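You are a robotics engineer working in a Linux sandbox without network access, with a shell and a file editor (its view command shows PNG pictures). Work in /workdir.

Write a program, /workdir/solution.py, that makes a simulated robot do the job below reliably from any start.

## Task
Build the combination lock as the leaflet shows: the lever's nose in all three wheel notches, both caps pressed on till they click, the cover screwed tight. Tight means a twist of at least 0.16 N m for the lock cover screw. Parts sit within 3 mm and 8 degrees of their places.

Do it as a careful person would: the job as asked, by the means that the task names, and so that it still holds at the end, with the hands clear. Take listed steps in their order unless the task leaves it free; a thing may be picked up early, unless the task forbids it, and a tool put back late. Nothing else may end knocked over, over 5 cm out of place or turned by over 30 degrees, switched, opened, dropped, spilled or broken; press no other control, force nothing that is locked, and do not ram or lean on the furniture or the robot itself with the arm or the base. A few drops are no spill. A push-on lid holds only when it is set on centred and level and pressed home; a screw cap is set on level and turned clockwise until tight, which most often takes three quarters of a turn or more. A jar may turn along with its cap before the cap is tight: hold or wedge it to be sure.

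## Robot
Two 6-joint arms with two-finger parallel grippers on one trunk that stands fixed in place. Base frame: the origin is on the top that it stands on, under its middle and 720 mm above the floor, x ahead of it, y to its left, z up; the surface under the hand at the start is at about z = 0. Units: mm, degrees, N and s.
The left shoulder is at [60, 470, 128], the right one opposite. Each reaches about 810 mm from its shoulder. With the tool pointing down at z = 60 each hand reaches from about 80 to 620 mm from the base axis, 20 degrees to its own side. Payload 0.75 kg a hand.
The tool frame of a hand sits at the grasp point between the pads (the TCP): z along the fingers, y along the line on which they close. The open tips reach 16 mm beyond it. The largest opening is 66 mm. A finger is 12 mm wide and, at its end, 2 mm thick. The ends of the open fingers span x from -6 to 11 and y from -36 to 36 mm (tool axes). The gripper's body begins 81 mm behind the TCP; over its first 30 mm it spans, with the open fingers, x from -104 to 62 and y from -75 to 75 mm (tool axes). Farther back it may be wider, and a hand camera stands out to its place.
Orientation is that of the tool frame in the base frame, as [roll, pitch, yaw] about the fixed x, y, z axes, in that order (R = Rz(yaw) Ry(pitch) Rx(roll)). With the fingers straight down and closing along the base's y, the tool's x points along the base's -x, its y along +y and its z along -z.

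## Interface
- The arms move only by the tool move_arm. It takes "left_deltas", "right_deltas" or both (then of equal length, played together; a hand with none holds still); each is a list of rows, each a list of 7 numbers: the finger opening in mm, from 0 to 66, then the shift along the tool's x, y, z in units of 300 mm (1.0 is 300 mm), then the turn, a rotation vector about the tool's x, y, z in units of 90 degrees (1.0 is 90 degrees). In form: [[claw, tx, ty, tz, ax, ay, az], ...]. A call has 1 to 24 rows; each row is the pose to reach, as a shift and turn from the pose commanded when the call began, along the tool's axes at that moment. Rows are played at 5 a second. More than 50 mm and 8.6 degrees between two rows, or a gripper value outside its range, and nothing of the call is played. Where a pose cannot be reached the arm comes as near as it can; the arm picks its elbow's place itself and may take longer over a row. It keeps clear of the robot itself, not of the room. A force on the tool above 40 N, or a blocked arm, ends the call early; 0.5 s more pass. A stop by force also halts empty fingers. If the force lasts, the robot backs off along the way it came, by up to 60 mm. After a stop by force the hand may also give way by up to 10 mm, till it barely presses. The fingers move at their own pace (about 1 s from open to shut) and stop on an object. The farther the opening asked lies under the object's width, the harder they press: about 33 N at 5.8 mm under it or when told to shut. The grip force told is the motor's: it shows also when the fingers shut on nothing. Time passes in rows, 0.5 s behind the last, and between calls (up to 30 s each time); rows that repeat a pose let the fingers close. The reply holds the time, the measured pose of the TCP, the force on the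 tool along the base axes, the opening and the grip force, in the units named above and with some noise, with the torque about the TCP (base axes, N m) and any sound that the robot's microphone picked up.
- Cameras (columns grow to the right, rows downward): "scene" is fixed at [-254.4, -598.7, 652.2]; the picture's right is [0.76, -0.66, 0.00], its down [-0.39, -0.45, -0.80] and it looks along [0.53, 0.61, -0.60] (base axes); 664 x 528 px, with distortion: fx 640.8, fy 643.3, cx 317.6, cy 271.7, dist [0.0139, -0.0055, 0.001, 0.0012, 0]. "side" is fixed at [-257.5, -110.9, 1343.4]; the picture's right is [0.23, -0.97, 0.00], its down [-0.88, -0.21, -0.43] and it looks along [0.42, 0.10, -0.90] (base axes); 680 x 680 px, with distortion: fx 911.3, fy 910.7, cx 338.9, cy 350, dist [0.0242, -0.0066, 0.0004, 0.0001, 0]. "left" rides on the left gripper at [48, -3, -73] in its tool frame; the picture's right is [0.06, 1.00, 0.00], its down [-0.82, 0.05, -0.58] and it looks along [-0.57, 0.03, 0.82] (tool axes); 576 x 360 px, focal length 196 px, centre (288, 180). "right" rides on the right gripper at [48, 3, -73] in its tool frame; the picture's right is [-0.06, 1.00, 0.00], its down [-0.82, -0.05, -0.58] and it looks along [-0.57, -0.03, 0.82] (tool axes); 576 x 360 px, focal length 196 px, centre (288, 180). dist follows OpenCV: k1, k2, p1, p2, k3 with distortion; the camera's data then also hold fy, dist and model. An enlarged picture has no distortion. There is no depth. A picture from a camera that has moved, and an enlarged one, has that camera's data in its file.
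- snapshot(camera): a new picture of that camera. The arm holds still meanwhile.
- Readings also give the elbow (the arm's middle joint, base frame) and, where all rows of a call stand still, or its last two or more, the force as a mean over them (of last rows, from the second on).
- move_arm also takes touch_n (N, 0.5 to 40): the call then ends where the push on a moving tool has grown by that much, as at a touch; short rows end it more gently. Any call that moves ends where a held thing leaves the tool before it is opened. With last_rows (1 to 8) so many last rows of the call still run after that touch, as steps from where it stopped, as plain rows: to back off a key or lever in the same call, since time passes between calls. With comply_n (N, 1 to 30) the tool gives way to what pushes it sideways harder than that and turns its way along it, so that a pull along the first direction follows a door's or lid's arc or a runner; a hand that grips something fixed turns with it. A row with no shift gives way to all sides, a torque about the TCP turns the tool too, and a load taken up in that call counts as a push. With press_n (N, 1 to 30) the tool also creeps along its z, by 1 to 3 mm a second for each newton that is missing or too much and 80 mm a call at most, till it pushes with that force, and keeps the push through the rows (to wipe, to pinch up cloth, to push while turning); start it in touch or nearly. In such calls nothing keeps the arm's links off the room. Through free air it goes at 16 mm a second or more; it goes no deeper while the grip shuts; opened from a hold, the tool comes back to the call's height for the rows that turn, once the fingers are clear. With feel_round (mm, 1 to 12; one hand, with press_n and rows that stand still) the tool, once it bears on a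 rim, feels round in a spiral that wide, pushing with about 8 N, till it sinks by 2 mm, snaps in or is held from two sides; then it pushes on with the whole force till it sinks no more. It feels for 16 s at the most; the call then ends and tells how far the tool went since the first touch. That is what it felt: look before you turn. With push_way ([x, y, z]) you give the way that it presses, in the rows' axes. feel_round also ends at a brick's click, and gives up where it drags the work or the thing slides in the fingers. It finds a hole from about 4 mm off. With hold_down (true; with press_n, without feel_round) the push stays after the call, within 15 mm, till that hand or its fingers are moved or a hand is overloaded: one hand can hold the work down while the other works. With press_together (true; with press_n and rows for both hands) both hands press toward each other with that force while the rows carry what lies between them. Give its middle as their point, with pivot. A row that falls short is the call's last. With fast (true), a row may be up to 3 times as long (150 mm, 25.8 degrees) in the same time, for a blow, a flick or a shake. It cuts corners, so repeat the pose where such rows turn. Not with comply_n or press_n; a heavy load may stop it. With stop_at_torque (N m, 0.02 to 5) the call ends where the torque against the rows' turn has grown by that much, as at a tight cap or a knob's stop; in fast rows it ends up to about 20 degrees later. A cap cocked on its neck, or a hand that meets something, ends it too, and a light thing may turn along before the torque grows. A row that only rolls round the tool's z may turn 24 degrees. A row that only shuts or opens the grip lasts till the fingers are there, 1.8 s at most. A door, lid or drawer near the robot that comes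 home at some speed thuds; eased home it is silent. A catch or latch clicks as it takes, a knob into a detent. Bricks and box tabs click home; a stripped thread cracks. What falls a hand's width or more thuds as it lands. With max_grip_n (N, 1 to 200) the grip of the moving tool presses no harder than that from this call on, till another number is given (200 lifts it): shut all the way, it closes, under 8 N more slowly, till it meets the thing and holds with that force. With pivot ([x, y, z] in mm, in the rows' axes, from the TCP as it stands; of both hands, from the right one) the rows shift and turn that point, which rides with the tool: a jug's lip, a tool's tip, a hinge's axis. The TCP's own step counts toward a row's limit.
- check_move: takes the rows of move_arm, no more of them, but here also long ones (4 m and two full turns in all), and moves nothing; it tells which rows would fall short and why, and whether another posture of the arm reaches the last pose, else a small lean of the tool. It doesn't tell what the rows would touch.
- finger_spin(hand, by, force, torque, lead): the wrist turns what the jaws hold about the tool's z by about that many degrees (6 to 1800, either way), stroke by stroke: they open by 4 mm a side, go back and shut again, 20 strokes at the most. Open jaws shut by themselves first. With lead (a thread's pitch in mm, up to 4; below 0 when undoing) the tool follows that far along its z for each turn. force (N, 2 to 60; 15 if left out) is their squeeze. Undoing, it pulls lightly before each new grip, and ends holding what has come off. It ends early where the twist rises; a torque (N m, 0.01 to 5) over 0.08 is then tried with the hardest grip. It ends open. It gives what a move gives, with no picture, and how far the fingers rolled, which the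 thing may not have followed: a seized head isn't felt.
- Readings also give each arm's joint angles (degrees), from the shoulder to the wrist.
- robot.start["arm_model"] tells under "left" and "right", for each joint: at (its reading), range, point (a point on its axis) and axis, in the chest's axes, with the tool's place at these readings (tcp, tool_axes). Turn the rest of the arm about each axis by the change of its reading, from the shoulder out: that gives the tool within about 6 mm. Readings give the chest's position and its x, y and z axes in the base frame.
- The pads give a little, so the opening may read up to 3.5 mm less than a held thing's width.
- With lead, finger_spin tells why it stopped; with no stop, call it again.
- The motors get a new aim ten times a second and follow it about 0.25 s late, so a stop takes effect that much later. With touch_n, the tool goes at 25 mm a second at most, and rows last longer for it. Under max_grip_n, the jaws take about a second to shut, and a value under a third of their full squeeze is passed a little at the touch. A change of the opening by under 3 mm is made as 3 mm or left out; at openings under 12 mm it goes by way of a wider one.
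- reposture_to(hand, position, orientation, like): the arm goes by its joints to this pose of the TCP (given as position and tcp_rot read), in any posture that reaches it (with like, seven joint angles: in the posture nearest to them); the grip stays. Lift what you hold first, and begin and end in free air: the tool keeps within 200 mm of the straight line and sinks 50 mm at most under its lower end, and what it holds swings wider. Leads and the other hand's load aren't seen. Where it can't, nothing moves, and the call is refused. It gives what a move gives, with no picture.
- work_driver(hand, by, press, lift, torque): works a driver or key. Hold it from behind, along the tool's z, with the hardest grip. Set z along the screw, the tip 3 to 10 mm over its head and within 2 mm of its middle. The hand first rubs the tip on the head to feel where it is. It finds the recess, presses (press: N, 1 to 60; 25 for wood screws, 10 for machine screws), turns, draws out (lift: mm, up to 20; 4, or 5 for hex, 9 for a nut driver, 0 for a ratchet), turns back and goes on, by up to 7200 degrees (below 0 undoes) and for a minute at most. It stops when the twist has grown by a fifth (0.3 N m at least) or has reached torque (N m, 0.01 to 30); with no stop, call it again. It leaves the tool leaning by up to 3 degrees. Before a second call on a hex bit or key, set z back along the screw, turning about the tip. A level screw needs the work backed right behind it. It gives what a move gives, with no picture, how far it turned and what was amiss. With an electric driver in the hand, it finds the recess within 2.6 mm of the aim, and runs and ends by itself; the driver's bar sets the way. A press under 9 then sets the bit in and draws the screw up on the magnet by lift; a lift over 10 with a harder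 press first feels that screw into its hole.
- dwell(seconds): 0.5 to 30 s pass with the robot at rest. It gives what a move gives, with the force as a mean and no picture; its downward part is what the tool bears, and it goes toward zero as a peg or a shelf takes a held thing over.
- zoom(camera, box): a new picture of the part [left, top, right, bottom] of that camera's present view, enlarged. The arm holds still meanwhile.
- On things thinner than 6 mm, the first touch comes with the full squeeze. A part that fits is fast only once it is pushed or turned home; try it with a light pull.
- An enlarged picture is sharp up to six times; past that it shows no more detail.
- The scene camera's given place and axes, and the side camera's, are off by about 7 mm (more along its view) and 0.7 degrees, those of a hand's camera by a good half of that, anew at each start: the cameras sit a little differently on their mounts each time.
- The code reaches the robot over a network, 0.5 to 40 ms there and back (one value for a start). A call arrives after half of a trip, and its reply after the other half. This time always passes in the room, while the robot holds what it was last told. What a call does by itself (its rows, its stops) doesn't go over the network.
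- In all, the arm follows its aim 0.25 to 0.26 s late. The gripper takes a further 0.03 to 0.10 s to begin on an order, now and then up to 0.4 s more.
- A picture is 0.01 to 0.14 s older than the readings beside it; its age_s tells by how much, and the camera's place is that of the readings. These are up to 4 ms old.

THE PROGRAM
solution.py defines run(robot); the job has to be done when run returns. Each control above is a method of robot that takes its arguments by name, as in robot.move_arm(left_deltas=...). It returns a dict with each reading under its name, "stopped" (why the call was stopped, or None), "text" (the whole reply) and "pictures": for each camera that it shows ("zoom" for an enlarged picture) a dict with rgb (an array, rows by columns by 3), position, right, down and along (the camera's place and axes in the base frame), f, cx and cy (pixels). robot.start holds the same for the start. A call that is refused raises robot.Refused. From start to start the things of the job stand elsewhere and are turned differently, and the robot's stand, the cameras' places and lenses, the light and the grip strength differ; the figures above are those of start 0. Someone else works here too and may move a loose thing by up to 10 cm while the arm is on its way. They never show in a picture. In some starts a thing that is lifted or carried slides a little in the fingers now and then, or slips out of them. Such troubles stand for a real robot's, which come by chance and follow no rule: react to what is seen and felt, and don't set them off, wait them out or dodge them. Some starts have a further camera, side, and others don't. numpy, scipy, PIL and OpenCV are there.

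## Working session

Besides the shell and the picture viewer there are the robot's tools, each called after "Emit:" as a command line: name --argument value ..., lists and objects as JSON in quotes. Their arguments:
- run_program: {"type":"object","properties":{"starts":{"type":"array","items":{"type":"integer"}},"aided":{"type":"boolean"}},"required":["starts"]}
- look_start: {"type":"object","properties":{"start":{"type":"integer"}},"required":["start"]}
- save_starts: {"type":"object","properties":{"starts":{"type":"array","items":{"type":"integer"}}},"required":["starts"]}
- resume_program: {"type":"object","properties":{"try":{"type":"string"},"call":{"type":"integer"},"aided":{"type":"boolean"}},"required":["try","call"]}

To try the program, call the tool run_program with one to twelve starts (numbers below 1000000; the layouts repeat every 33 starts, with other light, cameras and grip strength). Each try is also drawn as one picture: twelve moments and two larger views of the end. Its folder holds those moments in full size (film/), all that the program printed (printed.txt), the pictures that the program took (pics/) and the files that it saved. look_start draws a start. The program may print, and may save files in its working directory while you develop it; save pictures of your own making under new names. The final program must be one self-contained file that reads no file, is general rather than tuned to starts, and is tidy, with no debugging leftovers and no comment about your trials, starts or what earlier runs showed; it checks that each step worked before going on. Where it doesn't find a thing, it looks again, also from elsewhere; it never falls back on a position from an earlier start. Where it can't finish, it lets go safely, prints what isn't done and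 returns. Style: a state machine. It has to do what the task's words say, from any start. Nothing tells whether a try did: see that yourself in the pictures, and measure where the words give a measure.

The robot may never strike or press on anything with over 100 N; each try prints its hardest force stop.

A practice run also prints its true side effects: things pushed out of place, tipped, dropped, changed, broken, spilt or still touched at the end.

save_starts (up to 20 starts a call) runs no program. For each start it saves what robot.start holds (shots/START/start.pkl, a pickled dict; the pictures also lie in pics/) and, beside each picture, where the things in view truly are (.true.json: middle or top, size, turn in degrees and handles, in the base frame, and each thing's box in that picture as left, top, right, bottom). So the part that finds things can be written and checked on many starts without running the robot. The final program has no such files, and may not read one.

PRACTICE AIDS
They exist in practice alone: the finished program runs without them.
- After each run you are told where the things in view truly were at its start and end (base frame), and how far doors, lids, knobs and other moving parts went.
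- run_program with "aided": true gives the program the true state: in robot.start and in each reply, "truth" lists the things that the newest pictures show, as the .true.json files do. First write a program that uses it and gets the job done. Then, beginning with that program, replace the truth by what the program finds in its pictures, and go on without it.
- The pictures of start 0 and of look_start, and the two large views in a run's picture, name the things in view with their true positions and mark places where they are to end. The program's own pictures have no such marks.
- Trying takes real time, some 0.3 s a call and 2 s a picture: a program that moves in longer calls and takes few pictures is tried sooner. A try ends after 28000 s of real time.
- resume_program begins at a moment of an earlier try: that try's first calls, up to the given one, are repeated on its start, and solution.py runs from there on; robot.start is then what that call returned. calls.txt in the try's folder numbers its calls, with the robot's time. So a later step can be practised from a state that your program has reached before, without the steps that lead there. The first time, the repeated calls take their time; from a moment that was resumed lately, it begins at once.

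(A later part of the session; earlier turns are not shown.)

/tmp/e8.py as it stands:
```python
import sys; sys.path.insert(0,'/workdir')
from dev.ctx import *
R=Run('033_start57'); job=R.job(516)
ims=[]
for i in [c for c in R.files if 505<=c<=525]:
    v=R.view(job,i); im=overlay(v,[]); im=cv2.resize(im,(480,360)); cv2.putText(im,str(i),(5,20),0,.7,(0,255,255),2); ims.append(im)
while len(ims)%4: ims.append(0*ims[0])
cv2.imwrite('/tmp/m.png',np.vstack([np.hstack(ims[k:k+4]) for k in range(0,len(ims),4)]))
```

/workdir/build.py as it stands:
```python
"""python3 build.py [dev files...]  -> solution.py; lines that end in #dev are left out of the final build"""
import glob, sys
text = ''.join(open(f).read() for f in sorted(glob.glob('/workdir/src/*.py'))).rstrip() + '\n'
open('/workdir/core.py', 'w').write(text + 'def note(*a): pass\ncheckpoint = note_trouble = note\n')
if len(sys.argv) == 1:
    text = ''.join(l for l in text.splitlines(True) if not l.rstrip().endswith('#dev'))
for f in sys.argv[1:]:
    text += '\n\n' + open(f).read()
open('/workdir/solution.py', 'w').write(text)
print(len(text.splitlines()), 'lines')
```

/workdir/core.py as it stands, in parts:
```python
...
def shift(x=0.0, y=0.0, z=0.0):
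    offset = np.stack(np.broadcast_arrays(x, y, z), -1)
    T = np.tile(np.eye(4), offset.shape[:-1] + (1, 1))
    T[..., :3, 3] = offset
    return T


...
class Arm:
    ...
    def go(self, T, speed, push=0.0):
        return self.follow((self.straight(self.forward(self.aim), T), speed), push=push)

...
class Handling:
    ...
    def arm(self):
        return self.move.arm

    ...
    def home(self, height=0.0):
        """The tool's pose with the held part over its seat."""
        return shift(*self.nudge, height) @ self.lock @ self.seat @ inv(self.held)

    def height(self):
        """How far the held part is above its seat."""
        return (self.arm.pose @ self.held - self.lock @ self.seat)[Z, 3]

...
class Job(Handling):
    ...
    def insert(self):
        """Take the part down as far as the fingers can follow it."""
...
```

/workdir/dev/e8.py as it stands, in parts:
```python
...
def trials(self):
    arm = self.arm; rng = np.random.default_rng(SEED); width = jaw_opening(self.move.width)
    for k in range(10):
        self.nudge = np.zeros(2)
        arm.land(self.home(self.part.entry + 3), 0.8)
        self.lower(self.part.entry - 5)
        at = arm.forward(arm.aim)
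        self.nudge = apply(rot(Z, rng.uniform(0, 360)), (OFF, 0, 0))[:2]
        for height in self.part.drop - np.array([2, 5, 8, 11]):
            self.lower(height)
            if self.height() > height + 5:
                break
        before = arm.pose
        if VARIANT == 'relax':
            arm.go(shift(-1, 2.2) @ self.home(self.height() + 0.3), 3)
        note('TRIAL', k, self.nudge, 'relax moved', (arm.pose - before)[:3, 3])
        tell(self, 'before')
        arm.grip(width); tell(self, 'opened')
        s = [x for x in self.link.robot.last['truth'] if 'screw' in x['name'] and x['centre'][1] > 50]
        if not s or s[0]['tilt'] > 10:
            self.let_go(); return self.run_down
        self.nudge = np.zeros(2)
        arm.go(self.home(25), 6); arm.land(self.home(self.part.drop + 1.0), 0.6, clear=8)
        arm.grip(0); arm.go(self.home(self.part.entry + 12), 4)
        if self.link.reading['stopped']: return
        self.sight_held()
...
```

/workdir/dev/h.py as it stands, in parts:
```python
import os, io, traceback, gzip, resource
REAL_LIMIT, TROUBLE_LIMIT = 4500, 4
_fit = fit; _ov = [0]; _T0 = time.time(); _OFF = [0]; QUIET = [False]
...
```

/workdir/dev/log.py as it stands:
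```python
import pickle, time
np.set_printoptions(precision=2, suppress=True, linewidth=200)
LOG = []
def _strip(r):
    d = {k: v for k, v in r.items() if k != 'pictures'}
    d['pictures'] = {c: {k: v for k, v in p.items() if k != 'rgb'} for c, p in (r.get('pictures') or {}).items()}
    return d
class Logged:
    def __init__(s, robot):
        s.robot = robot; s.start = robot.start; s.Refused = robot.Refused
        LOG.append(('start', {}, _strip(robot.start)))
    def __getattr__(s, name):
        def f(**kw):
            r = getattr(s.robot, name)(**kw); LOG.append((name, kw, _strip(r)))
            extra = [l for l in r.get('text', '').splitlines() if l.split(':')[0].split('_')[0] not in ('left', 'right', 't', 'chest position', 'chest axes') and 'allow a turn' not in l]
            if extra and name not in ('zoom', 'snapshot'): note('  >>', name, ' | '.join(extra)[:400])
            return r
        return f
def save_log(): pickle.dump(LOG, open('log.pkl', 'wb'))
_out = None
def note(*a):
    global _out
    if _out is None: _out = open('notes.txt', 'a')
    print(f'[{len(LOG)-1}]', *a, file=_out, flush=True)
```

```bash
cd /workdir; cut -c1-230 runs/040_start57/notes.txt | grep -E "TRIAL|TELL|TROUBLE|>> |== |CLOSER|SEATED|PLAN|FOUND|AT " | grep -v "stops so far"
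```

```text
[0] == trials screw 2 call 496 t 953.6 real 0 cpu 1
[5] TRIAL 0 [-1.5  -0.11] relax moved [-0.   0.6  0.1]
[6] TELL before h 8.0 [([310.0, 106.0, 89.0], 54.0, 1, [80.0, 97.0])] tool [318.32 110.62  99.89] [8.9, -10.6, -4.6]
[8] TELL opened h 8.0 [([310.0, 106.0, 87.0], 54.0, 0, [79.0, 95.0])] tool [318.72 110.22  99.88] [0.7, -1.3, 1.2]
[25] TRIAL 1 [ 1.43 -0.46] relax moved [-0.1   0.5   0.19]
[26] TELL before h 7.9 [([310.0, 107.0, 87.0], 54.0, 0, [79.0, 95.0])] tool [318.85 111.02 100.01] [8.4, -10.6, -2.6]
[28] TELL opened h 7.8 [([310.0, 106.0, 87.0], 54.0, 0, [79.0, 95.0])] tool [319.05 110.82  99.91] [1.8, -0.8, 1.1]
[44] TRIAL 2 [0.93 1.18] relax moved [-0.1  0.1  0.1]
[45] TELL before h 7.7 [([310.0, 106.0, 87.0], 52.0, 0, [79.0, 95.0])] tool [318.16 110.62  99.92] [8.4, -12.7, -3.0]
[47] TELL opened h 7.7 [([310.0, 106.0, 87.0], 51.0, 0, [79.0, 95.0])] tool [318.05 111.02  99.91] [-3.9, 4.1, -1.0]
[60] TRIAL 3 [ 1.42 -0.48] relax moved [-0.11  0.4   0.19]
[61] TELL before h 13.0 [([309.0, 107.0, 87.0], 55.0, 0, [79.0, 95.0])] tool [318.   111.53 105.08] [-1.5, -3.1, -4.3]
[63] TELL opened h 12.7 [([310.0, 107.0, 87.0], 55.0, 0, [79.0, 95.0])] tool [318.39 111.63 104.87] [-0.6, 0.8, -0.2]
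[80] TRIAL 4 [-0.57  1.39] relax moved [-0.1  0.   0.1]
[81] TELL before h 7.4 [([309.0, 107.0, 87.0], 54.0, 0, [79.0, 95.0])] tool [317.23 110.81 100.09] [9.9, -14.4, -5.4]
[83] TELL opened h 7.3 [([310.0, 107.0, 87.0], 54.0, 0, [79.0, 95.0])] tool [317.13 111.5   99.98] [-3.4, 3.0, -0.9]
[96] TRIAL 5 [-1.33  0.7 ] relax moved [0.   0.49 0.1 ]
[97] TELL before h 7.7 [([309.0, 107.0, 87.0], 53.0, 0, [79.0, 95.0])] tool [317.35 111.5  100.1 ] [10.7, -12.3, -1.2]
[99] TELL opened h 7.8 [([309.0, 107.0, 87.0], 53.0, 0, [79.0, 95.0])] tool [317.34 111.8  100.2 ] [-2.8, 2.6, -0.4]
[113] TRIAL 6 [ 0.7  -1.32] relax moved [-0.11  0.8  -0.01]
[114] TELL before h 7.4 [([309.0, 108.0, 87.0], 52.0, 0, [79.0, 95.0])] tool [317.44 111.31  99.8 ] [8.7, -10.9, -0.4]
[116] TELL opened h 7.5 [([310.0, 107.0, 87.0], 52.0, 0, [79.0, 95.0])] tool [317.54 111.51  99.9 ] [-4.0, 2.6, -1.2]
[130] TRIAL 7 [-1.26  0.81] relax moved [-0.  -0.   0.1]
[131] TELL before h 7.3 [([309.0, 107.0, 87.0], 51.0, 0, [79.0, 95.0])] tool [317.26 111.7   99.81] [13.2, -15.8, -2.1]
[133] TELL opened h 7.6 [([309.0, 107.0, 87.0], 50.0, 0, [79.0, 95.0])] tool [317.16 112.   100.11] [-3.7, 3.9, -1.3]
[144] TRIAL 8 [-1.43 -0.46] relax moved [-0.1  -0.    0.09]
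[145] TELL before h 7.6 [([309.0, 108.0, 87.0], 53.0, 0, [79.0, 95.0])] tool [316.84 111.4  100.09] [10.5, -11.7, -2.3]
[147] TELL opened h 7.7 [([309.0, 108.0, 87.0], 53.0, 0, [79.0, 95.0])] tool [317.44 110.9  100.19] [1.5, -1.2, 1.1]
[162] TRIAL 9 [1.48 0.26] relax moved [-0.2  0.4  0.1]
[163] TELL before h 7.3 [([309.0, 108.0, 87.0], 53.0, 0, [79.0, 95.0])] tool [317.14 112.01  99.9 ] [9.0, -11.1, -1.4]
[165] TELL opened h 7.4 [([309.0, 108.0, 87.0], 53.0, 0, [79.0, 95.0])] tool [317.04 112.41 100.  ] [-3.1, 3.3, -0.2]
```

```bash
cd /workdir; cat > /tmp/p4.py <<'EOF'
import sys; sys.path.insert(0,'/workdir')
from dev.ed import sub, cut
sub('dev/e8.py',
("arm.go(shift(-1, 2.2) @ self.home(self.height() + 0.3), 3)","self.nudge = np.zeros(2); arm.go(self.home(10.5), 3); arm.go(shift(-0.5, 2.0) @ self.home(10.5), 3)"),
("for k in range(10)","for k in range(3)"))
EOF
./py /tmp/p4.py; python3 build.py dev/log.py dev/h.py dev/e8.py
```

```text
2443 lines
```

Emit:
resume_program --try "033_start57" --call 496 --aided true

```text
start 57: the program ran to its end; ended at 1024 s after 55 calls; force stops 0; side effects: sl screw1 is still touched; picture: runs/041_start57/film.png
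truly, at the start (base frame, mm): brass lock wheel middle [349.0, 351.0, 21.0], turned -84.0 degrees; wheel spacer middle [425.0, 323.0, 20.0], turned -119.0 degrees; steel lock wheel middle [231.0, 313.0, 21.0], turned -179.0 degrees; wheel spacer middle [397.0, 272.0, 20.0], turned -119.0 degrees; copper lock wheel middle [274.0, 392.0, 21.0], turned -49.0 degrees; wheel spacer middle [369.0, 222.0, 20.0], turned -119.0 degrees; drive disc middle [305.0, 272.0, 21.0], turned -119.0 degrees; lock bolt middle [107.0, 32.0, 18.0], turned 73.0 degrees; lock lever middle [122.0, -93.0, 12.0], turned 11.0 degrees; relock spring middle [238.0, -148.0, 18.0], turned 119.0 degrees; relock plunger middle [163.0, -41.0, 11.0], turned 41.0 degrees; lock cover middle [441.0, 48.0, 39.0], turned -68.0 degrees; post cap middle [149.0, -270.0, 6.0], turned 39.0 degrees; lever cap middle [170.0, -200.0, 6.0], turned -165.0 degrees; lock cover screw middle [537.0, -217.0, 4.0], turned -23.0 degrees; lock cover screw middle [480.0, -152.0, 4.0], turned -109.0 degrees
truly, at the end (base frame, mm): lock bolt middle [278.0, 4.0, 47.0], turned -89.0 degrees; lock cover middle [277.0, 51.0, 62.0], turned -90.0 degrees; lock cover screw middle [247.0, -4.0, 82.0], turned -143.0 degrees; lock cover screw middle [310.0, 109.0, 99.0], turned 57.0 degrees; lock plate middle [278.0, 50.0, 41.0], turned -90.0 degrees; lamp hood middle [425.0, -445.0, 50.0], turned -90.0 degrees; lamp mirror middle [295.0, -384.0, 37.0], turned -90.0 degrees; green heat filter middle [295.0, -353.0, 37.0], turned -90.0 degrees; colour slide middle [295.0, -415.0, 37.0], turned -90.0 degrees; steel-framed lens middle [295.0, -446.0, 37.0], turned -90.0 degrees; wheel board middle [315.0, 317.0, 13.0], turned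 -119.0 degrees; lens rack middle [295.0, -415.0, 13.0], turned -90.0 degrees; lock parts board middle [309.0, -197.0, 9.0], turned -92.0 degrees; red cross-head screwdriver middle [428.0, -150.0, 15.0], turned -90.0 degrees; lock leaflet middle [634.0, 50.0, 133.0], turned -90.0 degrees; projector leaflet middle [634.0, -710.0, 133.0], turned -90.0 degrees
```

```bash
cd /workdir; cut -c1-230 runs/041_start57/notes.txt | grep -E "TRIAL|TELL|TROUBLE|>> |== |CLOSER|SEATED|PLAN|FOUND|AT " | grep -v "stops so far"
```

```text
[0] == trials screw 2 call 496 t 953.6 real 0 cpu 1
[6] TRIAL 0 [0. 0.] relax moved [0.28 2.01 1.89]
[7] TELL before h 9.8 [([310.0, 108.0, 90.0], 56.0, 1, [82.0, 98.0])] tool [318.81 112.33 101.68] [6.1, -6.3, -0.6]
[9] TELL opened h 9.4 [([310.0, 106.0, 87.0], 61.0, 0, [79.0, 95.0])] tool [319.41 111.93 101.37] [2.1, -1.1, 0.4]
[27] TRIAL 1 [0. 0.] relax moved [-0.13  0.    0.28]
[28] TELL before h 7.8 [([310.0, 106.0, 87.0], 59.0, 0, [79.0, 95.0])] tool [318.61 110.33 100.18] [10.7, -12.7, -3.0]
[30] TELL opened h 7.8 [([310.0, 106.0, 87.0], 59.0, 0, [79.0, 95.0])] tool [318.31 110.83 100.28] [-2.7, 4.2, -1.3]
[46] TRIAL 2 [0. 0.] relax moved [-0.32  0.5   1.89]
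[47] TELL before h 9.6 [([310.0, 107.0, 89.0], 59.0, 0, [81.0, 97.0])] tool [318.73 111.42 101.89] [10.6, -12.6, -1.0]
[49] TELL opened h 9.2 [([310.0, 107.0, 87.0], 59.0, 0, [79.0, 95.0])] tool [319.43 111.02 101.59] [3.5, -2.6, 1.1]
```

```bash
cd /workdir; sed -i 's/REAL_LIMIT, TROUBLE_LIMIT = 4500, 4/REAL_LIMIT, TROUBLE_LIMIT = 4200, 6/' dev/h.py; python3 build.py; python3 dev/lint.py; python3 build.py dev/log.py dev/h.py; tail -2 solution.py; rm -rf /tmp/src_042; cp -r src /tmp/src_042
```

```text
2279 lines
unused ['_']
undocumented ['finger_shape', 'base_shape', 'run']
dev words []
2388 lines
import sys
RESUME = FIRST = None
```

Emit:
run_program --starts '[71,82,86,89,33,35,39,40,43,44,58,80]'

```text
start 71: the program ran to its end; ended at 1998 s after 965 calls; force stops 0; side effects: none; picture: runs/042_start71/film.png
truly, at the start (base frame, mm): brass lock wheel middle [267.0, 325.0, 21.0], turned -41.0 degrees; wheel spacer middle [342.0, 357.0, 20.0], turned -76.0 degrees; steel lock wheel middle [207.0, 217.0, 21.0], turned -136.0 degrees; wheel spacer middle [356.0, 301.0, 20.0], turned -76.0 degrees; copper lock wheel middle [185.0, 304.0, 21.0], turned -6.0 degrees; wheel spacer middle [370.0, 244.0, 20.0], turned -76.0 degrees; drive disc middle [289.0, 237.0, 21.0], turned -76.0 degrees; lock bolt middle [75.0, -175.0, 18.0], turned -82.0 degrees; lock lever middle [413.0, -36.0, 12.0], turned 1.0 degrees; relock spring middle [478.0, -38.0, 8.0], turned 5.0 degrees; relock plunger middle [76.0, -110.0, 11.0], turned 154.0 degrees; lock cover middle [422.0, 80.0, 39.0], turned -90.0 degrees; post cap middle [276.0, -144.0, 16.0], turned -12.0 degrees; lever cap middle [164.0, -54.0, 6.0], turned 73.0 degrees; lock cover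 screw middle [191.0, -143.0, 4.0], turned 136.0 degrees; lock cover screw middle [301.0, -313.0, 4.0], turned -125.0 degrees
truly, at the end (base frame, mm): brass lock wheel middle [278.0, 72.0, 37.0], turned -90.0 degrees; wheel spacer middle [278.0, 72.0, 59.0], turned -90.0 degrees; steel lock wheel middle [278.0, 73.0, 45.0], turned -90.0 degrees; wheel spacer middle [278.0, 73.0, 50.0], turned -106.0 degrees; copper lock wheel middle [278.0, 73.0, 54.0], turned -90.0 degrees; wheel spacer middle [278.0, 72.0, 41.0], turned -121.0 degrees; drive disc middle [278.0, 72.0, 64.0], turned -77.0 degrees; lock bolt middle [278.0, 5.0, 47.0], turned -91.0 degrees; lock lever middle [278.0, 35.0, 46.0], turned -91.0 degrees; relock spring middle [309.0, 36.0, 37.0], turned 76.0 degrees; relock plunger middle [309.0, 37.0, 56.0], turned 108.0 degrees; lock cover middle [278.0, 50.0, 62.0], turned -89.0 degrees; post cap middle [278.0, 72.0, 74.0], turned -148.0 degrees; lever cap middle [278.0, 26.0, 64.0], turned -3.0 degrees; lock cover screw middle [247.0, -4.0, 81.0], turned 39.0 degrees; lock cover screw middle [310.0, 106.0, 81.0], turned 26.0 degrees
The lock is built.

start 82: the program ran to its end; ended at 1968 s after 966 calls; force stops 0; side effects: none; picture: runs/042_start82/film.png
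truly, at the start (base frame, mm): brass lock wheel middle [280.0, 567.0, 21.0], turned -30.0 degrees; wheel spacer middle [347.0, 613.0, 20.0], turned -65.0 degrees; steel lock wheel middle [242.0, 450.0, 21.0], turned -125.0 degrees; wheel spacer middle [372.0, 561.0, 20.0], turned -65.0 degrees; copper lock wheel middle [203.0, 531.0, 21.0], turned 5.0 degrees; wheel spacer middle [397.0, 509.0, 20.0], turned -65.0 degrees; drive disc middle [319.0, 486.0, 21.0], turned -65.0 degrees; lock bolt middle [255.0, -39.0, 28.0], turned 168.0 degrees; lock lever middle [40.0, 181.0, 12.0], turned 72.0 degrees; relock spring middle [157.0, -111.0, 8.0], turned 37.0 degrees; relock plunger middle [155.0, 295.0, 11.0], turned 21.0 degrees; lock cover middle [419.0, 300.0, 39.0], turned -79.0 degrees; post cap middle [164.0, -67.0, 6.0], turned 78.0 degrees; lever cap middle [383.0, 18.0, 8.0], turned 90.0 degrees; lock cover screw middle [91.0, 121.0, 4.0], turned 72.0 degrees; lock cover screw middle [308.0, -111.0, 4.0], turned -115.0 degrees
truly, at the end (base frame, mm): brass lock wheel middle [278.0, 272.0, 37.0], turned -90.0 degrees; wheel spacer middle [278.0, 272.0, 50.0], turned -166.0 degrees; steel lock wheel middle [278.0, 272.0, 45.0], turned -90.0 degrees; wheel spacer middle [278.0, 272.0, 59.0], turned -122.0 degrees; copper lock wheel middle [278.0, 273.0, 54.0], turned -89.0 degrees; wheel spacer middle [278.0, 272.0, 41.0], turned -143.0 degrees; drive disc middle [278.0, 272.0, 64.0], turned -110.0 degrees; lock bolt middle [278.0, 205.0, 47.0], turned -91.0 degrees; lock lever middle [279.0, 235.0, 46.0], turned -91.0 degrees; relock spring middle [308.0, 236.0, 37.0], turned -39.0 degrees; relock plunger middle [309.0, 236.0, 56.0], turned 65.0 degrees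; lock cover middle [278.0, 249.0, 62.0], turned -90.0 degrees; post cap middle [278.0, 272.0, 74.0], turned -12.0 degrees; lever cap middle [278.0, 227.0, 64.0], turned -90.0 degrees; lock cover screw middle [247.0, 196.0, 81.0], turned 158.0 degrees; lamp hood middle [425.0, -245.0, 50.0], turned -90.0 degrees
The lock is built.

start 86: the program ran to its end; ended at 2447 s after 1219 calls; force stops 0; side effects: none; picture: runs/042_start86/film.png
truly, at the start (base frame, mm): brass lock wheel middle [281.0, 345.0, 21.0], turned -85.0 degrees; wheel spacer middle [357.0, 316.0, 20.0], turned -120.0 degrees; steel lock wheel middle [163.0, 309.0, 21.0], turned -180.0 degrees; wheel spacer middle [328.0, 266.0, 20.0], turned -120.0 degrees; copper lock wheel middle [207.0, 387.0, 21.0], turned -50.0 degrees; wheel spacer middle [300.0, 215.0, 20.0], turned -120.0 degrees; drive disc middle [237.0, 266.0, 21.0], turned -120.0 degrees; lock bolt middle [272.0, -222.0, 28.0], turned 36.0 degrees; lock lever middle [163.0, 17.0, 12.0], turned 67.0 degrees; relock spring middle [106.0, -262.0, 8.0], turned 99.0 degrees; relock plunger middle [156.0, -223.0, 11.0], turned -140.0 degrees; lock cover middle [458.0, 118.0, 39.0], turned -92.0 degrees; post cap middle [338.0, -63.0, 6.0], turned -36.0 degrees; lever cap middle [314.0, -308.0, 6.0], turned 101.0 degrees; lock cover screw middle [375.0, 11.0, 4.0], turned 38.0 degrees; lock cover screw middle [237.0, -279.0, 14.0], turned 166.0 degrees
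truly, at the end (base frame, mm): brass lock wheel middle [278.0, 73.0, 37.0], turned -90.0 degrees; wheel spacer middle [278.0, 72.0, 41.0], turned -164.0 degrees; steel lock wheel middle [278.0, 73.0, 45.0], turned -90.0 degrees; wheel spacer middle [277.0, 73.0, 59.0], turned -163.0 degrees; copper lock wheel middle [277.0, 73.0, 54.0], turned -89.0 degrees; wheel spacer middle [277.0, 72.0, 50.0], turned -149.0 degrees; drive disc middle [277.0, 73.0, 64.0], turned -143.0 degrees; lock bolt middle [278.0, 4.0, 47.0], turned -91.0 degrees; lock lever middle [279.0, 34.0, 46.0], turned -90.0 degrees; relock spring middle [308.0, 36.0, 37.0], turned -5.0 degrees; relock plunger middle [309.0, 36.0, 56.0], turned -5.0 degrees; lock cover middle [277.0, 51.0, 62.0], turned -90.0 degrees; post cap middle [278.0, 72.0, 74.0], turned -29.0 degrees; lever cap middle [278.0, 26.0, 64.0], turned -27.0 degrees; lock cover screw middle [247.0, -4.0, 81.0], turned -47.0 degrees; lock cover screw middle [309.0, 107.0, 81.0], turned -121.0 degrees
Not done: tighten screw 2, put the screwdriver back. The last trouble: no grip leads the screwdriver to its place.

start 89: the program ran to its end; ended at 1387 s after 712 calls; force stops 0; side effects: none; picture: runs/042_start89/film.png
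truly, at the start (base frame, mm): brass lock wheel middle [330.0, 440.0, 21.0], turned -93.0 degrees; wheel spacer middle [401.0, 401.0, 20.0], turned -128.0 degrees; steel lock wheel middle [208.0, 421.0, 21.0], turned 172.0 degrees; wheel spacer middle [366.0, 355.0, 20.0], turned -128.0 degrees; copper lock wheel middle [263.0, 492.0, 21.0], turned -58.0 degrees; wheel spacer middle [330.0, 309.0, 20.0], turned -128.0 degrees; drive disc middle [275.0, 369.0, 21.0], turned -128.0 degrees; lock bolt middle [64.0, 146.0, 18.0], turned 86.0 degrees; lock lever middle [142.0, -216.0, 12.0], turned 47.0 degrees; relock spring middle [80.0, 63.0, 8.0], turned 6.0 degrees; relock plunger middle [68.0, 29.0, 11.0], turned -134.0 degrees; lock cover middle [353.0, 149.0, 39.0], turned -87.0 degrees; post cap middle [131.0, 3.0, 6.0], turned -102.0 degrees; lever cap middle [208.0, -141.0, 16.0], turned 154.0 degrees; lock cover screw middle [343.0, -59.0, 8.0], turned -31.0 degrees; lock cover screw middle [404.0, -201.0, 4.0], turned 32.0 degrees
truly, at the end (base frame, mm): brass lock wheel middle [228.0, 172.0, 37.0], turned -90.0 degrees; wheel spacer middle [228.0, 172.0, 41.0], turned 115.0 degrees; steel lock wheel middle [228.0, 172.0, 45.0], turned -90.0 degrees; wheel spacer middle [227.0, 172.0, 50.0], turned -140.0 degrees; copper lock wheel middle [228.0, 172.0, 54.0], turned -90.0 degrees; wheel spacer middle [228.0, 172.0, 59.0], turned -159.0 degrees; drive disc middle [228.0, 172.0, 64.0], turned -158.0 degrees; lock bolt middle [228.0, 105.0, 47.0], turned -89.0 degrees; lock lever middle [228.0, 135.0, 46.0], turned -91.0 degrees; relock spring middle [259.0, 136.0, 37.0], turned 7.0 degrees; relock plunger middle [259.0, 136.0, 56.0], turned -81.0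 degrees; lock cover middle [228.0, 150.0, 62.0], turned -89.0 degrees; post cap middle [228.0, 172.0, 74.0], turned 94.0 degrees; lever cap middle [228.0, 127.0, 64.0], turned 49.0 degrees; lock cover screw middle [197.0, 96.0, 81.0], turned -45.0 degrees; lock cover screw middle [260.0, 206.0, 81.0], turned -30.0 degrees
The lock is built.

start 33: the program ran to its end; ended at 1390 s after 716 calls; force stops 0; side effects: none; picture: runs/042_start33/film.png
truly, at the start (base frame, mm): brass lock wheel middle [409.0, 357.0, 21.0], turned -58.0 degrees; wheel spacer middle [490.0, 366.0, 20.0], turned -93.0 degrees; steel lock wheel middle [320.0, 271.0, 21.0], turned -153.0 degrees; wheel spacer middle [487.0, 308.0, 20.0], turned -93.0 degrees; copper lock wheel middle [324.0, 361.0, 21.0], turned -23.0 degrees; wheel spacer middle [484.0, 250.0, 20.0], turned -93.0 degrees; drive disc middle [405.0, 267.0, 21.0], turned -93.0 degrees; lock bolt middle [150.0, -320.0, 18.0], turned -67.0 degrees; lock lever middle [143.0, 115.0, 12.0], turned -61.0 degrees; relock spring middle [377.0, -324.0, 8.0], turned -1.0 degrees; relock plunger middle [394.0, -52.0, 11.0], turned 170.0 degrees; lock cover middle [437.0, 51.0, 39.0], turned 79.0 degrees; post cap middle [161.0, 56.0, 6.0], turned 44.0 degrees; lever cap middle [167.0, -217.0, 6.0], turned -114.0 degrees; lock cover screw middle [192.0, -88.0, 4.0], turned 26.0 degrees; lock cover screw middle [98.0, -219.0, 4.0], turned -57.0 degrees
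truly, at the end (base frame, mm): brass lock wheel middle [278.0, 72.0, 37.0], turned -91.0 degrees; wheel spacer middle [278.0, 72.0, 50.0], turned -153.0 degrees; steel lock wheel middle [278.0, 73.0, 45.0], turned -91.0 degrees; wheel spacer middle [278.0, 72.0, 59.0], turned 178.0 degrees; copper lock wheel middle [278.0, 72.0, 54.0], turned -89.0 degrees; wheel spacer middle [278.0, 72.0, 41.0], turned -80.0 degrees; drive disc middle [278.0, 72.0, 64.0], turned -137.0 degrees; lock bolt middle [278.0, 4.0, 47.0], turned -90.0 degrees; lock lever middle [278.0, 34.0, 46.0], turned -90.0 degrees; relock spring middle [309.0, 36.0, 37.0], turned -153.0 degrees; relock plunger middle [309.0, 36.0, 56.0], turned 95.0 degrees; lock cover middle [277.0, 49.0, 62.0], turned -90.0 degrees; post cap middle [278.0, 72.0, 74.0], turned 59.0 degrees; lever cap middle [278.0, 26.0, 64.0], turned -9.0 degrees; lock cover screw middle [247.0, -4.0, 81.0], turned -60.0 degrees; lock cover screw middle [310.0, 106.0, 81.0], turned -154.0 degrees
The lock is built.

start 35: the program ran to its end; ended at 2105 s after 1045 calls; force stops 0; side effects: none; picture: runs/042_start35/film.png
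truly, at the start (base frame, mm): brass lock wheel middle [345.0, 376.0, 21.0], turned -66.0 degrees; wheel spacer middle [426.0, 373.0, 20.0], turned -101.0 degrees; steel lock wheel middle [244.0, 304.0, 21.0], turned -161.0 degrees; wheel spacer middle [414.0, 316.0, 20.0], turned -101.0 degrees; copper lock wheel middle [261.0, 393.0, 21.0], turned -31.0 degrees; wheel spacer middle [403.0, 259.0, 20.0], turned -101.0 degrees; drive disc middle [327.0, 288.0, 21.0], turned -101.0 degrees; lock bolt middle [51.0, -109.0, 18.0], turned 146.0 degrees; lock lever middle [363.0, -314.0, 12.0], turned -73.0 degrees; relock spring middle [301.0, -173.0, 18.0], turned -64.0 degrees; relock plunger middle [73.0, 113.0, 11.0], turned 57.0 degrees; lock cover middle [437.0, 65.0, 39.0], turned -168.0 degrees; post cap middle [339.0, -164.0, 16.0], turned 31.0 degrees; lever cap middle [146.0, -69.0, 6.0], turned -73.0 degrees; lock cover screw middle [405.0, -35.0, 4.0], turned -137.0 degrees; lock cover screw middle [311.0, -81.0, 14.0], turned 4.0 degrees
truly, at the end (base frame, mm): brass lock wheel middle [278.0, 72.0, 37.0], turned -90.0 degrees; wheel spacer middle [278.0, 72.0, 50.0], turned -160.0 degrees; steel lock wheel middle [278.0, 72.0, 45.0], turned -90.0 degrees; wheel spacer middle [277.0, 72.0, 59.0], turned -133.0 degrees; copper lock wheel middle [278.0, 72.0, 54.0], turned -91.0 degrees; wheel spacer middle [278.0, 71.0, 41.0], turned -148.0 degrees; drive disc middle [278.0, 72.0, 64.0], turned -132.0 degrees; lock bolt middle [278.0, 5.0, 47.0], turned -88.0 degrees; lock lever middle [277.0, 35.0, 46.0], turned -91.0 degrees; relock spring middle [309.0, 35.0, 37.0], turned -138.0 degrees; relock plunger middle [309.0, 36.0, 56.0], turned 102.0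 degrees; lock cover middle [278.0, 50.0, 62.0], turned -89.0 degrees; post cap middle [278.0, 72.0, 74.0], turned -43.0 degrees; lever cap middle [277.0, 26.0, 64.0], turned -147.0 degrees; lock cover screw middle [247.0, -4.0, 81.0], turned 86.0 degrees; lock cover screw middle [310.0, 106.0, 81.0], turned -157.0 degrees
The lock is built.

start 39: the program ran to its end; ended at 1231 s after 657 calls; force stops 0; side effects: none; picture: runs/042_start39/film.png
truly, at the start (base frame, mm): brass lock wheel middle [357.0, 372.0, 21.0], turned -69.0 degrees; wheel spacer middle [438.0, 364.0, 20.0], turned -104.0 degrees; steel lock wheel middle [253.0, 306.0, 21.0], turned -164.0 degrees; wheel spacer middle [423.0, 308.0, 20.0], turned -104.0 degrees; copper lock wheel middle [275.0, 393.0, 21.0], turned -34.0 degrees; wheel spacer middle [409.0, 252.0, 20.0], turned -104.0 degrees; drive disc middle [335.0, 284.0, 21.0], turned -104.0 degrees; lock bolt middle [116.0, 86.0, 18.0], turned 49.0 degrees; lock lever middle [122.0, -135.0, 12.0], turned 53.0 degrees; relock spring middle [235.0, -220.0, 18.0], turned 102.0 degrees; relock plunger middle [337.0, -288.0, 11.0], turned 145.0 degrees; lock cover middle [441.0, 125.0, 39.0], turned -86.0 degrees; post cap middle [521.0, -297.0, 6.0], turned 49.0 degrees; lever cap middle [121.0, 16.0, 6.0], turned -44.0 degrees; lock cover screw middle [288.0, -111.0, 14.0], turned 57.0 degrees; lock cover screw middle [496.0, 11.0, 4.0], turned -64.0 degrees
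truly, at the end (base frame, mm): brass lock wheel middle [278.0, 72.0, 37.0], turned -90.0 degrees; wheel spacer middle [278.0, 72.0, 50.0], turned -165.0 degrees; steel lock wheel middle [278.0, 72.0, 45.0], turned -91.0 degrees; wheel spacer middle [278.0, 72.0, 41.0], turned -149.0 degrees; copper lock wheel middle [278.0, 72.0, 54.0], turned -90.0 degrees; wheel spacer middle [277.0, 72.0, 59.0], turned -120.0 degrees; drive disc middle [278.0, 72.0, 64.0], turned -135.0 degrees; lock bolt middle [278.0, 5.0, 47.0], turned -89.0 degrees; lock lever middle [277.0, 35.0, 46.0], turned -90.0 degrees; relock spring middle [308.0, 35.0, 37.0], turned 11.0 degrees; relock plunger middle [309.0, 35.0, 56.0], turned -79.0 degrees; lock cover middle [278.0, 50.0, 62.0], turned -90.0 degrees; lever cap middle [277.0, 26.0, 64.0], turned -59.0 degrees; lock cover screw middle [247.0, -5.0, 81.0], turned -48.0 degrees; lock cover screw middle [310.0, 105.0, 81.0], turned -171.0 degrees; lamp hood middle [425.0, -445.0, 50.0], turned -90.0 degrees
The lock is built.

start 40: the program ran to its end; ended at 1330 s after 663 calls; force stops 0; side effects: none; picture: runs/042_start40/film.png
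truly, at the start (base frame, mm): brass lock wheel middle [301.0, 446.0, 21.0], turned -48.0 degrees; wheel spacer middle [379.0, 469.0, 20.0], turned -83.0 degrees; steel lock wheel middle [229.0, 346.0, 21.0], turned -143.0 degrees; wheel spacer middle [386.0, 412.0, 20.0], turned -83.0 degrees; copper lock wheel middle [217.0, 435.0, 21.0], turned -13.0 degrees; wheel spacer middle [394.0, 354.0, 20.0], turned -83.0 degrees; drive disc middle [313.0, 357.0, 21.0], turned -83.0 degrees; lock bolt middle [89.0, -35.0, 18.0], turned -87.0 degrees; lock lever middle [82.0, 82.0, 12.0], turned -29.0 degrees; relock spring middle [120.0, 195.0, 8.0], turned 145.0 degrees; relock plunger middle [154.0, 33.0, 11.0], turned 83.0 degrees; lock cover middle [432.0, 196.0, 39.0], turned 105.0 degrees; post cap middle [341.0, -50.0, 16.0], turned 62.0 degrees; lever cap middle [219.0, -215.0, 6.0], turned -70.0 degrees; lock cover screw middle [141.0, -236.0, 4.0], turned -62.0 degrees; lock cover screw middle [92.0, 139.0, 4.0], turned 47.0 degrees
truly, at the end (base frame, mm): brass lock wheel middle [278.0, 172.0, 37.0], turned -89.0 degrees; wheel spacer middle [277.0, 172.0, 50.0], turned -143.0 degrees; steel lock wheel middle [278.0, 172.0, 45.0], turned -89.0 degrees; wheel spacer middle [278.0, 172.0, 41.0], turned -145.0 degrees; copper lock wheel middle [278.0, 172.0, 54.0], turned -90.0 degrees; wheel spacer middle [278.0, 172.0, 59.0], turned -111.0 degrees; drive disc middle [278.0, 172.0, 64.0], turned -98.0 degrees; lock bolt middle [278.0, 104.0, 47.0], turned -89.0 degrees; lock lever middle [277.0, 134.0, 46.0], turned -90.0 degrees; relock spring middle [309.0, 136.0, 37.0], turned -156.0 degrees; relock plunger middle [309.0, 136.0, 56.0], turned 144.0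 degrees; lock cover middle [277.0, 149.0, 62.0], turned -90.0 degrees; post cap middle [278.0, 172.0, 74.0], turned -148.0 degrees; lever cap middle [277.0, 125.0, 64.0], turned -42.0 degrees; lock cover screw middle [310.0, 206.0, 81.0], turned 157.0 degrees; lock cover screw middle [247.0, 96.0, 81.0], turned -162.0 degrees
The lock is built.

start 43: the program ran to its end; ended at 1742 s after 881 calls; force stops 0; side effects: none; picture: runs/042_start43/film.png
truly, at the start (base frame, mm): brass lock wheel middle [370.0, 323.0, 21.0], turned -67.0 degrees; wheel spacer middle [451.0, 319.0, 20.0], turned -102.0 degrees; steel lock wheel middle [268.0, 253.0, 21.0], turned -162.0 degrees; wheel spacer middle [439.0, 262.0, 20.0], turned -102.0 degrees; copper lock wheel middle [287.0, 341.0, 21.0], turned -32.0 degrees; wheel spacer middle [426.0, 206.0, 20.0], turned -102.0 degrees; drive disc middle [351.0, 235.0, 21.0], turned -102.0 degrees; lock bolt middle [133.0, 134.0, 18.0], turned 73.0 degrees; lock lever middle [102.0, -244.0, 12.0], turned 12.0 degrees; relock spring middle [185.0, 136.0, 8.0], turned -82.0 degrees; relock plunger middle [287.0, -291.0, 11.0], turned 36.0 degrees; lock cover middle [451.0, 63.0, 39.0], turned 179.0 degrees; post cap middle [111.0, -128.0, 6.0], turned 155.0 degrees; lever cap middle [485.0, -54.0, 6.0], turned 81.0 degrees; lock cover screw middle [234.0, -355.0, 4.0], turned -125.0 degrees; lock cover screw middle [237.0, -241.0, 14.0], turned -117.0 degrees
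truly, at the end (base frame, mm): brass lock wheel middle [278.0, 72.0, 37.0], turned -89.0 degrees; wheel spacer middle [278.0, 72.0, 50.0], turned -105.0 degrees; steel lock wheel middle [278.0, 72.0, 45.0], turned -89.0 degrees; wheel spacer middle [278.0, 72.0, 59.0], turned -118.0 degrees; copper lock wheel middle [278.0, 73.0, 54.0], turned -91.0 degrees; wheel spacer middle [278.0, 72.0, 41.0], turned -148.0 degrees; drive disc middle [278.0, 72.0, 64.0], turned -133.0 degrees; lock bolt middle [278.0, 4.0, 47.0], turned -90.0 degrees; relock spring middle [309.0, 36.0, 37.0], turned -23.0 degrees; relock plunger middle [309.0, 36.0, 56.0], turned -176.0 degrees; lock cover middle [278.0, 49.0, 62.0], turned -89.0 degrees; post cap middle [278.0, 72.0, 74.0], turned 5.0 degrees; lever cap middle [278.0, 26.0, 64.0], turned -132.0 degrees; lock cover screw middle [310.0, 106.0, 81.0], turned -133.0 degrees; lock cover screw middle [247.0, -4.0, 81.0], turned -77.0 degrees; lamp hood middle [425.0, -445.0, 50.0], turned -90.0 degrees
The lock is built.

start 44: the program ran to its end; ended at 1846 s after 962 calls; force stops 0; side effects: none; picture: runs/042_start44/film.png
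truly, at the start (base frame, mm): brass lock wheel middle [216.0, 330.0, 21.0], turned -46.0 degrees; wheel spacer middle [293.0, 355.0, 20.0], turned -81.0 degrees; steel lock wheel middle [145.0, 229.0, 21.0], turned -141.0 degrees; wheel spacer middle [302.0, 298.0, 20.0], turned -81.0 degrees; copper lock wheel middle [132.0, 318.0, 21.0], turned -11.0 degrees; wheel spacer middle [310.0, 240.0, 20.0], turned -81.0 degrees; drive disc middle [229.0, 241.0, 21.0], turned -81.0 degrees; lock bolt middle [303.0, -124.0, 28.0], turned 83.0 degrees; lock lever middle [158.0, -156.0, 12.0], turned 146.0 degrees; relock spring middle [342.0, -198.0, 18.0], turned 9.0 degrees; relock plunger middle [364.0, -245.0, 21.0], turned 7.0 degrees; lock cover middle [416.0, 130.0, 39.0], turned -93.0 degrees; post cap middle [227.0, -259.0, 16.0], turned -142.0 degrees; lever cap middle [432.0, -20.0, 6.0], turned 54.0 degrees; lock cover screw middle [167.0, 139.0, 4.0], turned -83.0 degrees; lock cover screw middle [503.0, -226.0, 4.0], turned 73.0 degrees
truly, at the end (base frame, mm): brass lock wheel middle [278.0, 73.0, 37.0], turned -92.0 degrees; wheel spacer middle [278.0, 72.0, 41.0], turned -121.0 degrees; steel lock wheel middle [278.0, 72.0, 45.0], turned -90.0 degrees; wheel spacer middle [278.0, 72.0, 59.0], turned -112.0 degrees; copper lock wheel middle [278.0, 72.0, 54.0], turned -89.0 degrees; wheel spacer middle [278.0, 72.0, 50.0], turned -97.0 degrees; drive disc middle [278.0, 72.0, 64.0], turned -95.0 degrees; lock bolt middle [278.0, 4.0, 47.0], turned -91.0 degrees; lock lever middle [279.0, 34.0, 46.0], turned -90.0 degrees; relock spring middle [309.0, 37.0, 37.0], turned -66.0 degrees; relock plunger middle [310.0, 36.0, 56.0], turned 176.0 degrees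; lock cover middle [279.0, 51.0, 62.0], turned -90.0 degrees; post cap middle [278.0, 72.0, 74.0], turned 97.0 degrees; lever cap middle [279.0, 25.0, 64.0], turned 114.0 degrees; lock cover screw middle [310.0, 106.0, 81.0], turned -18.0 degrees; lock cover screw middle [247.0, -4.0, 81.0], turned -48.0 degrees
The lock is built.

start 58: the program ran to its end; ended at 1415 s after 725 calls; force stops 0; side effects: none; picture: runs/042_start58/film.png
truly, at the start (base frame, mm): brass lock wheel middle [209.0, 309.0, 21.0], turned -56.0 degrees; wheel spacer middle [289.0, 320.0, 20.0], turned -91.0 degrees; steel lock wheel middle [122.0, 220.0, 21.0], turned -151.0 degrees; wheel spacer middle [288.0, 262.0, 20.0], turned -91.0 degrees; copper lock wheel middle [124.0, 310.0, 21.0], turned -21.0 degrees; wheel spacer middle [287.0, 204.0, 20.0], turned -91.0 degrees; drive disc middle [207.0, 219.0, 21.0], turned -91.0 degrees; lock bolt middle [121.0, -300.0, 18.0], turned -150.0 degrees; lock lever middle [300.0, -293.0, 12.0], turned 70.0 degrees; relock spring middle [213.0, -80.0, 18.0], turned 38.0 degrees; relock plunger middle [81.0, -52.0, 11.0], turned 172.0 degrees; lock cover middle [373.0, 69.0, 39.0], turned -100.0 degrees; post cap middle [419.0, -139.0, 6.0], turned -146.0 degrees; lever cap middle [132.0, -30.0, 6.0], turned 34.0 degrees; lock cover screw middle [127.0, 63.0, 4.0], turned 164.0 degrees; lock cover screw middle [265.0, -104.0, 14.0], turned 4.0 degrees
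truly, at the end (base frame, mm): brass lock wheel middle [228.0, 72.0, 37.0], turned -90.0 degrees; wheel spacer middle [228.0, 72.0, 41.0], turned -135.0 degrees; steel lock wheel middle [228.0, 73.0, 45.0], turned -89.0 degrees; wheel spacer middle [228.0, 72.0, 50.0], turned -105.0 degrees; copper lock wheel middle [228.0, 73.0, 54.0], turned -89.0 degrees; wheel spacer middle [228.0, 72.0, 59.0], turned -104.0 degrees; drive disc middle [228.0, 72.0, 64.0], turned -89.0 degrees; lock bolt middle [228.0, 5.0, 47.0], turned -90.0 degrees; lock lever middle [229.0, 35.0, 46.0], turned -90.0 degrees; relock spring middle [259.0, 37.0, 37.0], turned -139.0 degrees; relock plunger middle [259.0, 36.0, 56.0], turned 173.0 degrees; lock cover middle [228.0, 51.0, 62.0], turned -90.0 degrees; post cap middle [228.0, 72.0, 74.0], turned -55.0 degrees; lever cap middle [229.0, 26.0, 64.0], turned 36.0 degrees; lock cover screw middle [197.0, -4.0, 81.0], turned -43.0 degrees; lock cover screw middle [260.0, 106.0, 81.0], turned -47.0 degrees
The lock is built.

start 80: the program ran to its end; ended at 1398 s after 803 calls; force stops 0; side effects: none; picture: runs/042_start80/film.png
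truly, at the start (base frame, mm): brass lock wheel middle [224.0, 347.0, 21.0], turned -33.0 degrees; wheel spacer middle [294.0, 389.0, 20.0], turned -68.0 degrees; steel lock wheel middle [180.0, 232.0, 21.0], turned -128.0 degrees; wheel spacer middle [316.0, 335.0, 20.0], turned -68.0 degrees; copper lock wheel middle [146.0, 315.0, 21.0], turned 2.0 degrees; wheel spacer middle [337.0, 281.0, 20.0], turned -68.0 degrees; drive disc middle [258.0, 263.0, 21.0], turned -68.0 degrees; lock bolt middle [237.0, -212.0, 28.0], turned -99.0 degrees; lock lever middle [368.0, -124.0, 22.0], turned 54.0 degrees; relock spring middle [164.0, -3.0, 8.0], turned -6.0 degrees; relock plunger middle [125.0, 53.0, 11.0], turned 89.0 degrees; lock cover middle [445.0, 146.0, 39.0], turned -92.0 degrees; post cap middle [306.0, -305.0, 6.0], turned 83.0 degrees; lever cap middle [372.0, -291.0, 6.0], turned -40.0 degrees; lock cover screw middle [462.0, -20.0, 4.0], turned 101.0 degrees; lock cover screw middle [75.0, -19.0, 4.0], turned -174.0 degrees
truly, at the end (base frame, mm): brass lock wheel middle [278.0, 72.0, 37.0], turned -91.0 degrees; wheel spacer middle [278.0, 72.0, 50.0], turned -103.0 degrees; steel lock wheel middle [278.0, 72.0, 45.0], turned -90.0 degrees; wheel spacer middle [278.0, 72.0, 41.0], turned -112.0 degrees; copper lock wheel middle [278.0, 72.0, 54.0], turned -90.0 degrees; wheel spacer middle [278.0, 72.0, 59.0], turned -100.0 degrees; drive disc middle [278.0, 72.0, 64.0], turned -82.0 degrees; lock bolt middle [278.0, 4.0, 47.0], turned -88.0 degrees; lock lever middle [277.0, 34.0, 46.0], turned -91.0 degrees; relock spring middle [309.0, 35.0, 37.0], turned 98.0 degrees; relock plunger middle [309.0, 35.0, 56.0], turned 148.0 degrees; lock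 cover middle [278.0, 51.0, 62.0], turned -90.0 degrees; post cap middle [278.0, 72.0, 74.0], turned -68.0 degrees; lever cap middle [277.0, 26.0, 64.0], turned 171.0 degrees; lock cover screw middle [247.0, -4.0, 81.0], turned 99.0 degrees; lock cover screw middle [310.0, 106.0, 81.0], turned -37.0 degrees
The lock is built.
```

```bash
cd /workdir; for d in runs/042_*; do echo "--- $d"; grep -E "TROUBLE|>> |CLOSER|PECK|TIGHTEN|WATCHDOG" $d/notes.txt | grep -v "stops so far\|torque grew\|heard: snap" | grep -v "held thing left the tool" | cut -c1-150; done
```

```text
--- runs/042_start33
[533] TROUBLE set_down Trouble('the arm was stopped on its way')
[664] TIGHTEN False [ 1.25 -1.25 -0.5 ] turned -271.51022102590554 None
--- runs/042_start35
[333]   PECK [ 0.66 -1.12]
[340]   PECK [-0.66  1.12]
[405] CLOSER cover [428.  68.] 3 0.59 [ 418.22   39.36   -0.04   -0.03    0.22 -166.3 ]
[546] TROUBLE look_closer Trouble('there is no clear way')
[650] TROUBLE look_closer Trouble('there is no clear way')
[757] CLOSER screw 2 [ 439. -176.] 3 0.39 [ 439.14 -164.96    2.64   74.38   47.5   -95.19]
[762] TROUBLE look_closer Trouble('there is no clear way')
[955] TIGHTEN False [1.04 1.35 1.14] turned -270.86998313846493 None
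[973] TIGHTEN False [ 1.12 -0.28 -0.86] turned -271.251755097068 None
[990] TIGHTEN False [ 0.75 -0.64 -2.12] turned -271.58851197610886 None
--- runs/042_start39
[252]   PECK [ 0.34 -1.25]
[257]   PECK [-0.34  1.26]
[334]   PECK [ 0.65 -1.13]
[339]   PECK [-0.65  1.13]
[481]   >> move_arm right hand out of reach, approached as far as the arm can: row 1 (row 1: the arm can't take that pose from this posture; short by 
--- runs/042_start40
[176]   PECK [ 0.65 -1.12]
[529] CLOSER screw 2 [128. -40.] 3 0.53 [131.3  -37.82   5.73 -19.69  74.17  25.21]
--- runs/042_start43
[219] CLOSER spacer 3 [440. 259.] 3 0.72 [437.11 262.22  18.02   0.    -0.01   0.  ]
[279]   PECK [-0.02 -1.3 ]
[284]   PECK [0.02 1.3 ]
[416] CLOSER plunger [ 279. -292.] 3 0.0 False
[416] TROUBLE look_closer Trouble('the plunger is not to be seen')
[552]   PECK [-0.03 -1.3 ]
[644] TROUBLE approach Trouble('there is no clear way')
--- runs/042_start44
[184] TROUBLE approach Trouble('the arm was stopped on its way')
[186] TROUBLE clear Trouble('the arm was stopped while rising')
[286] TROUBLE approach Trouble('the arm was stopped on its way')
[288] TROUBLE clear Trouble('the arm was stopped while rising')
[589] TROUBLE align Trouble('the arm was stopped on its way')
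[730]   PECK [-0.32 -1.26]
--- runs/042_start58
[182] TROUBLE approach Trouble('the arm was stopped on its way')
[184] TROUBLE clear Trouble('the arm was stopped while rising')
[673] TIGHTEN False [-1.15  2.92 -2.55] turned -270.55750357771524 None
--- runs/042_start71
[466] CLOSER screw 2 [391. 283.] 3 0.27 [383.9  284.06   7.17  -8.43  71.45  11.75]
[474] CLOSER screw 2 [ 598. -244.] 3 0.1 [ 600.24 -244.78   -0.41 -141.76   34.37  103.46]
[482] CLOSER screw 2 [274. 220.] 3 0.34 [284.61 231.67  20.2  -11.7   27.44  58.46]
[488] CLOSER screw 2 [383. 276.] 3 0.29 [387.21 269.99   7.29 -17.03  67.99  -0.68]
[495] CLOSER screw 2 [ 371. -177.] 3 0.27 [ 346.   -193.03   23.63  -55.74   51.4    80.51]
[495] TROUBLE look_closer Trouble('the screw 2 is not to be seen')
[610] TROUBLE look_closer Trouble('there is no clear way')
[713] TROUBLE look_closer Trouble('there is no clear way')
[906] TIGHTEN False [ 1.68  0.46 -1.3 ] turned -271.61170037917657 None
--- runs/042_start80
[183]   PECK [ 0.65 -1.12]
[202]   PECK [-0.65  1.12]
[218]   PECK [-1.13 -0.64]
[235]   PECK [1.13 0.65]
[240]   PECK [0. 0.]
[258]   PECK [ 1.29 -2.26]
[276]   PECK [-1.29  2.26]
[284]   PECK [-0.81 -2.2 ]
[303]   PECK [0.81 2.2 ]
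[455]   PECK [ 0.01 -1.3 ]
[463]   PECK [-0.02  1.3 ]
[495]   PECK [ 0.92 -0.92]
[503]   PECK [-0.92  0.92]
--- runs/042_start82
[148] TROUBLE align Trouble('the arm was stopped on its way')
[712] TROUBLE hand_over Trouble('the arm was stopped on its way')
[845] TIGHTEN False [ 1.21 -1.04  2.15] turned -271.7698234213613 None
[861] TIGHTEN False [ 2.23 -2.97 -1.59] turned -273.6444069423595 None
[893] TIGHTEN False [ 4.33 -4.26 -2.05] turned -276.91443330482184 None
[911] TIGHTEN False [ 5.09 -6.08 -1.73] turned -278.2496257535581 None
--- runs/042_start86
[133]   PECK [ 0.34 -1.25]
[138]   PECK [-0.34  1.25]
[241] TROUBLE grasp Trouble('the arm was stopped while rising')
[432]   PECK [1.3  0.02]
[440]   PECK [-1.3  -0.01]
[457] TROUBLE align Trouble('the arm was stopped on its way')
[858] TROUBLE grasp Trouble('the arm was stopped while rising')
[1009] TROUBLE tighten Trouble('the screwdriver is not in the fingers')
[1121] CLOSER screwdriver [351. 231.] 3 0.51 [290.8  149.73   7.55 -40.1   80.19  42.24]
[1121] TROUBLE plan Trouble('no grip leads the screwdriver to its place')
[1215] TROUBLE plan Trouble('no grip leads the screwdriver to its place')
[1219] WATCHDOG
--- runs/042_start89
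[376]   PECK [ 1.14 -0.63]
[381]   PECK [-1.14  0.63]
[490] CLOSER screw 1 [190. -10.] 3 0.6 [190.88 -12.13  14.54 -32.15  71.1   41.15]
```

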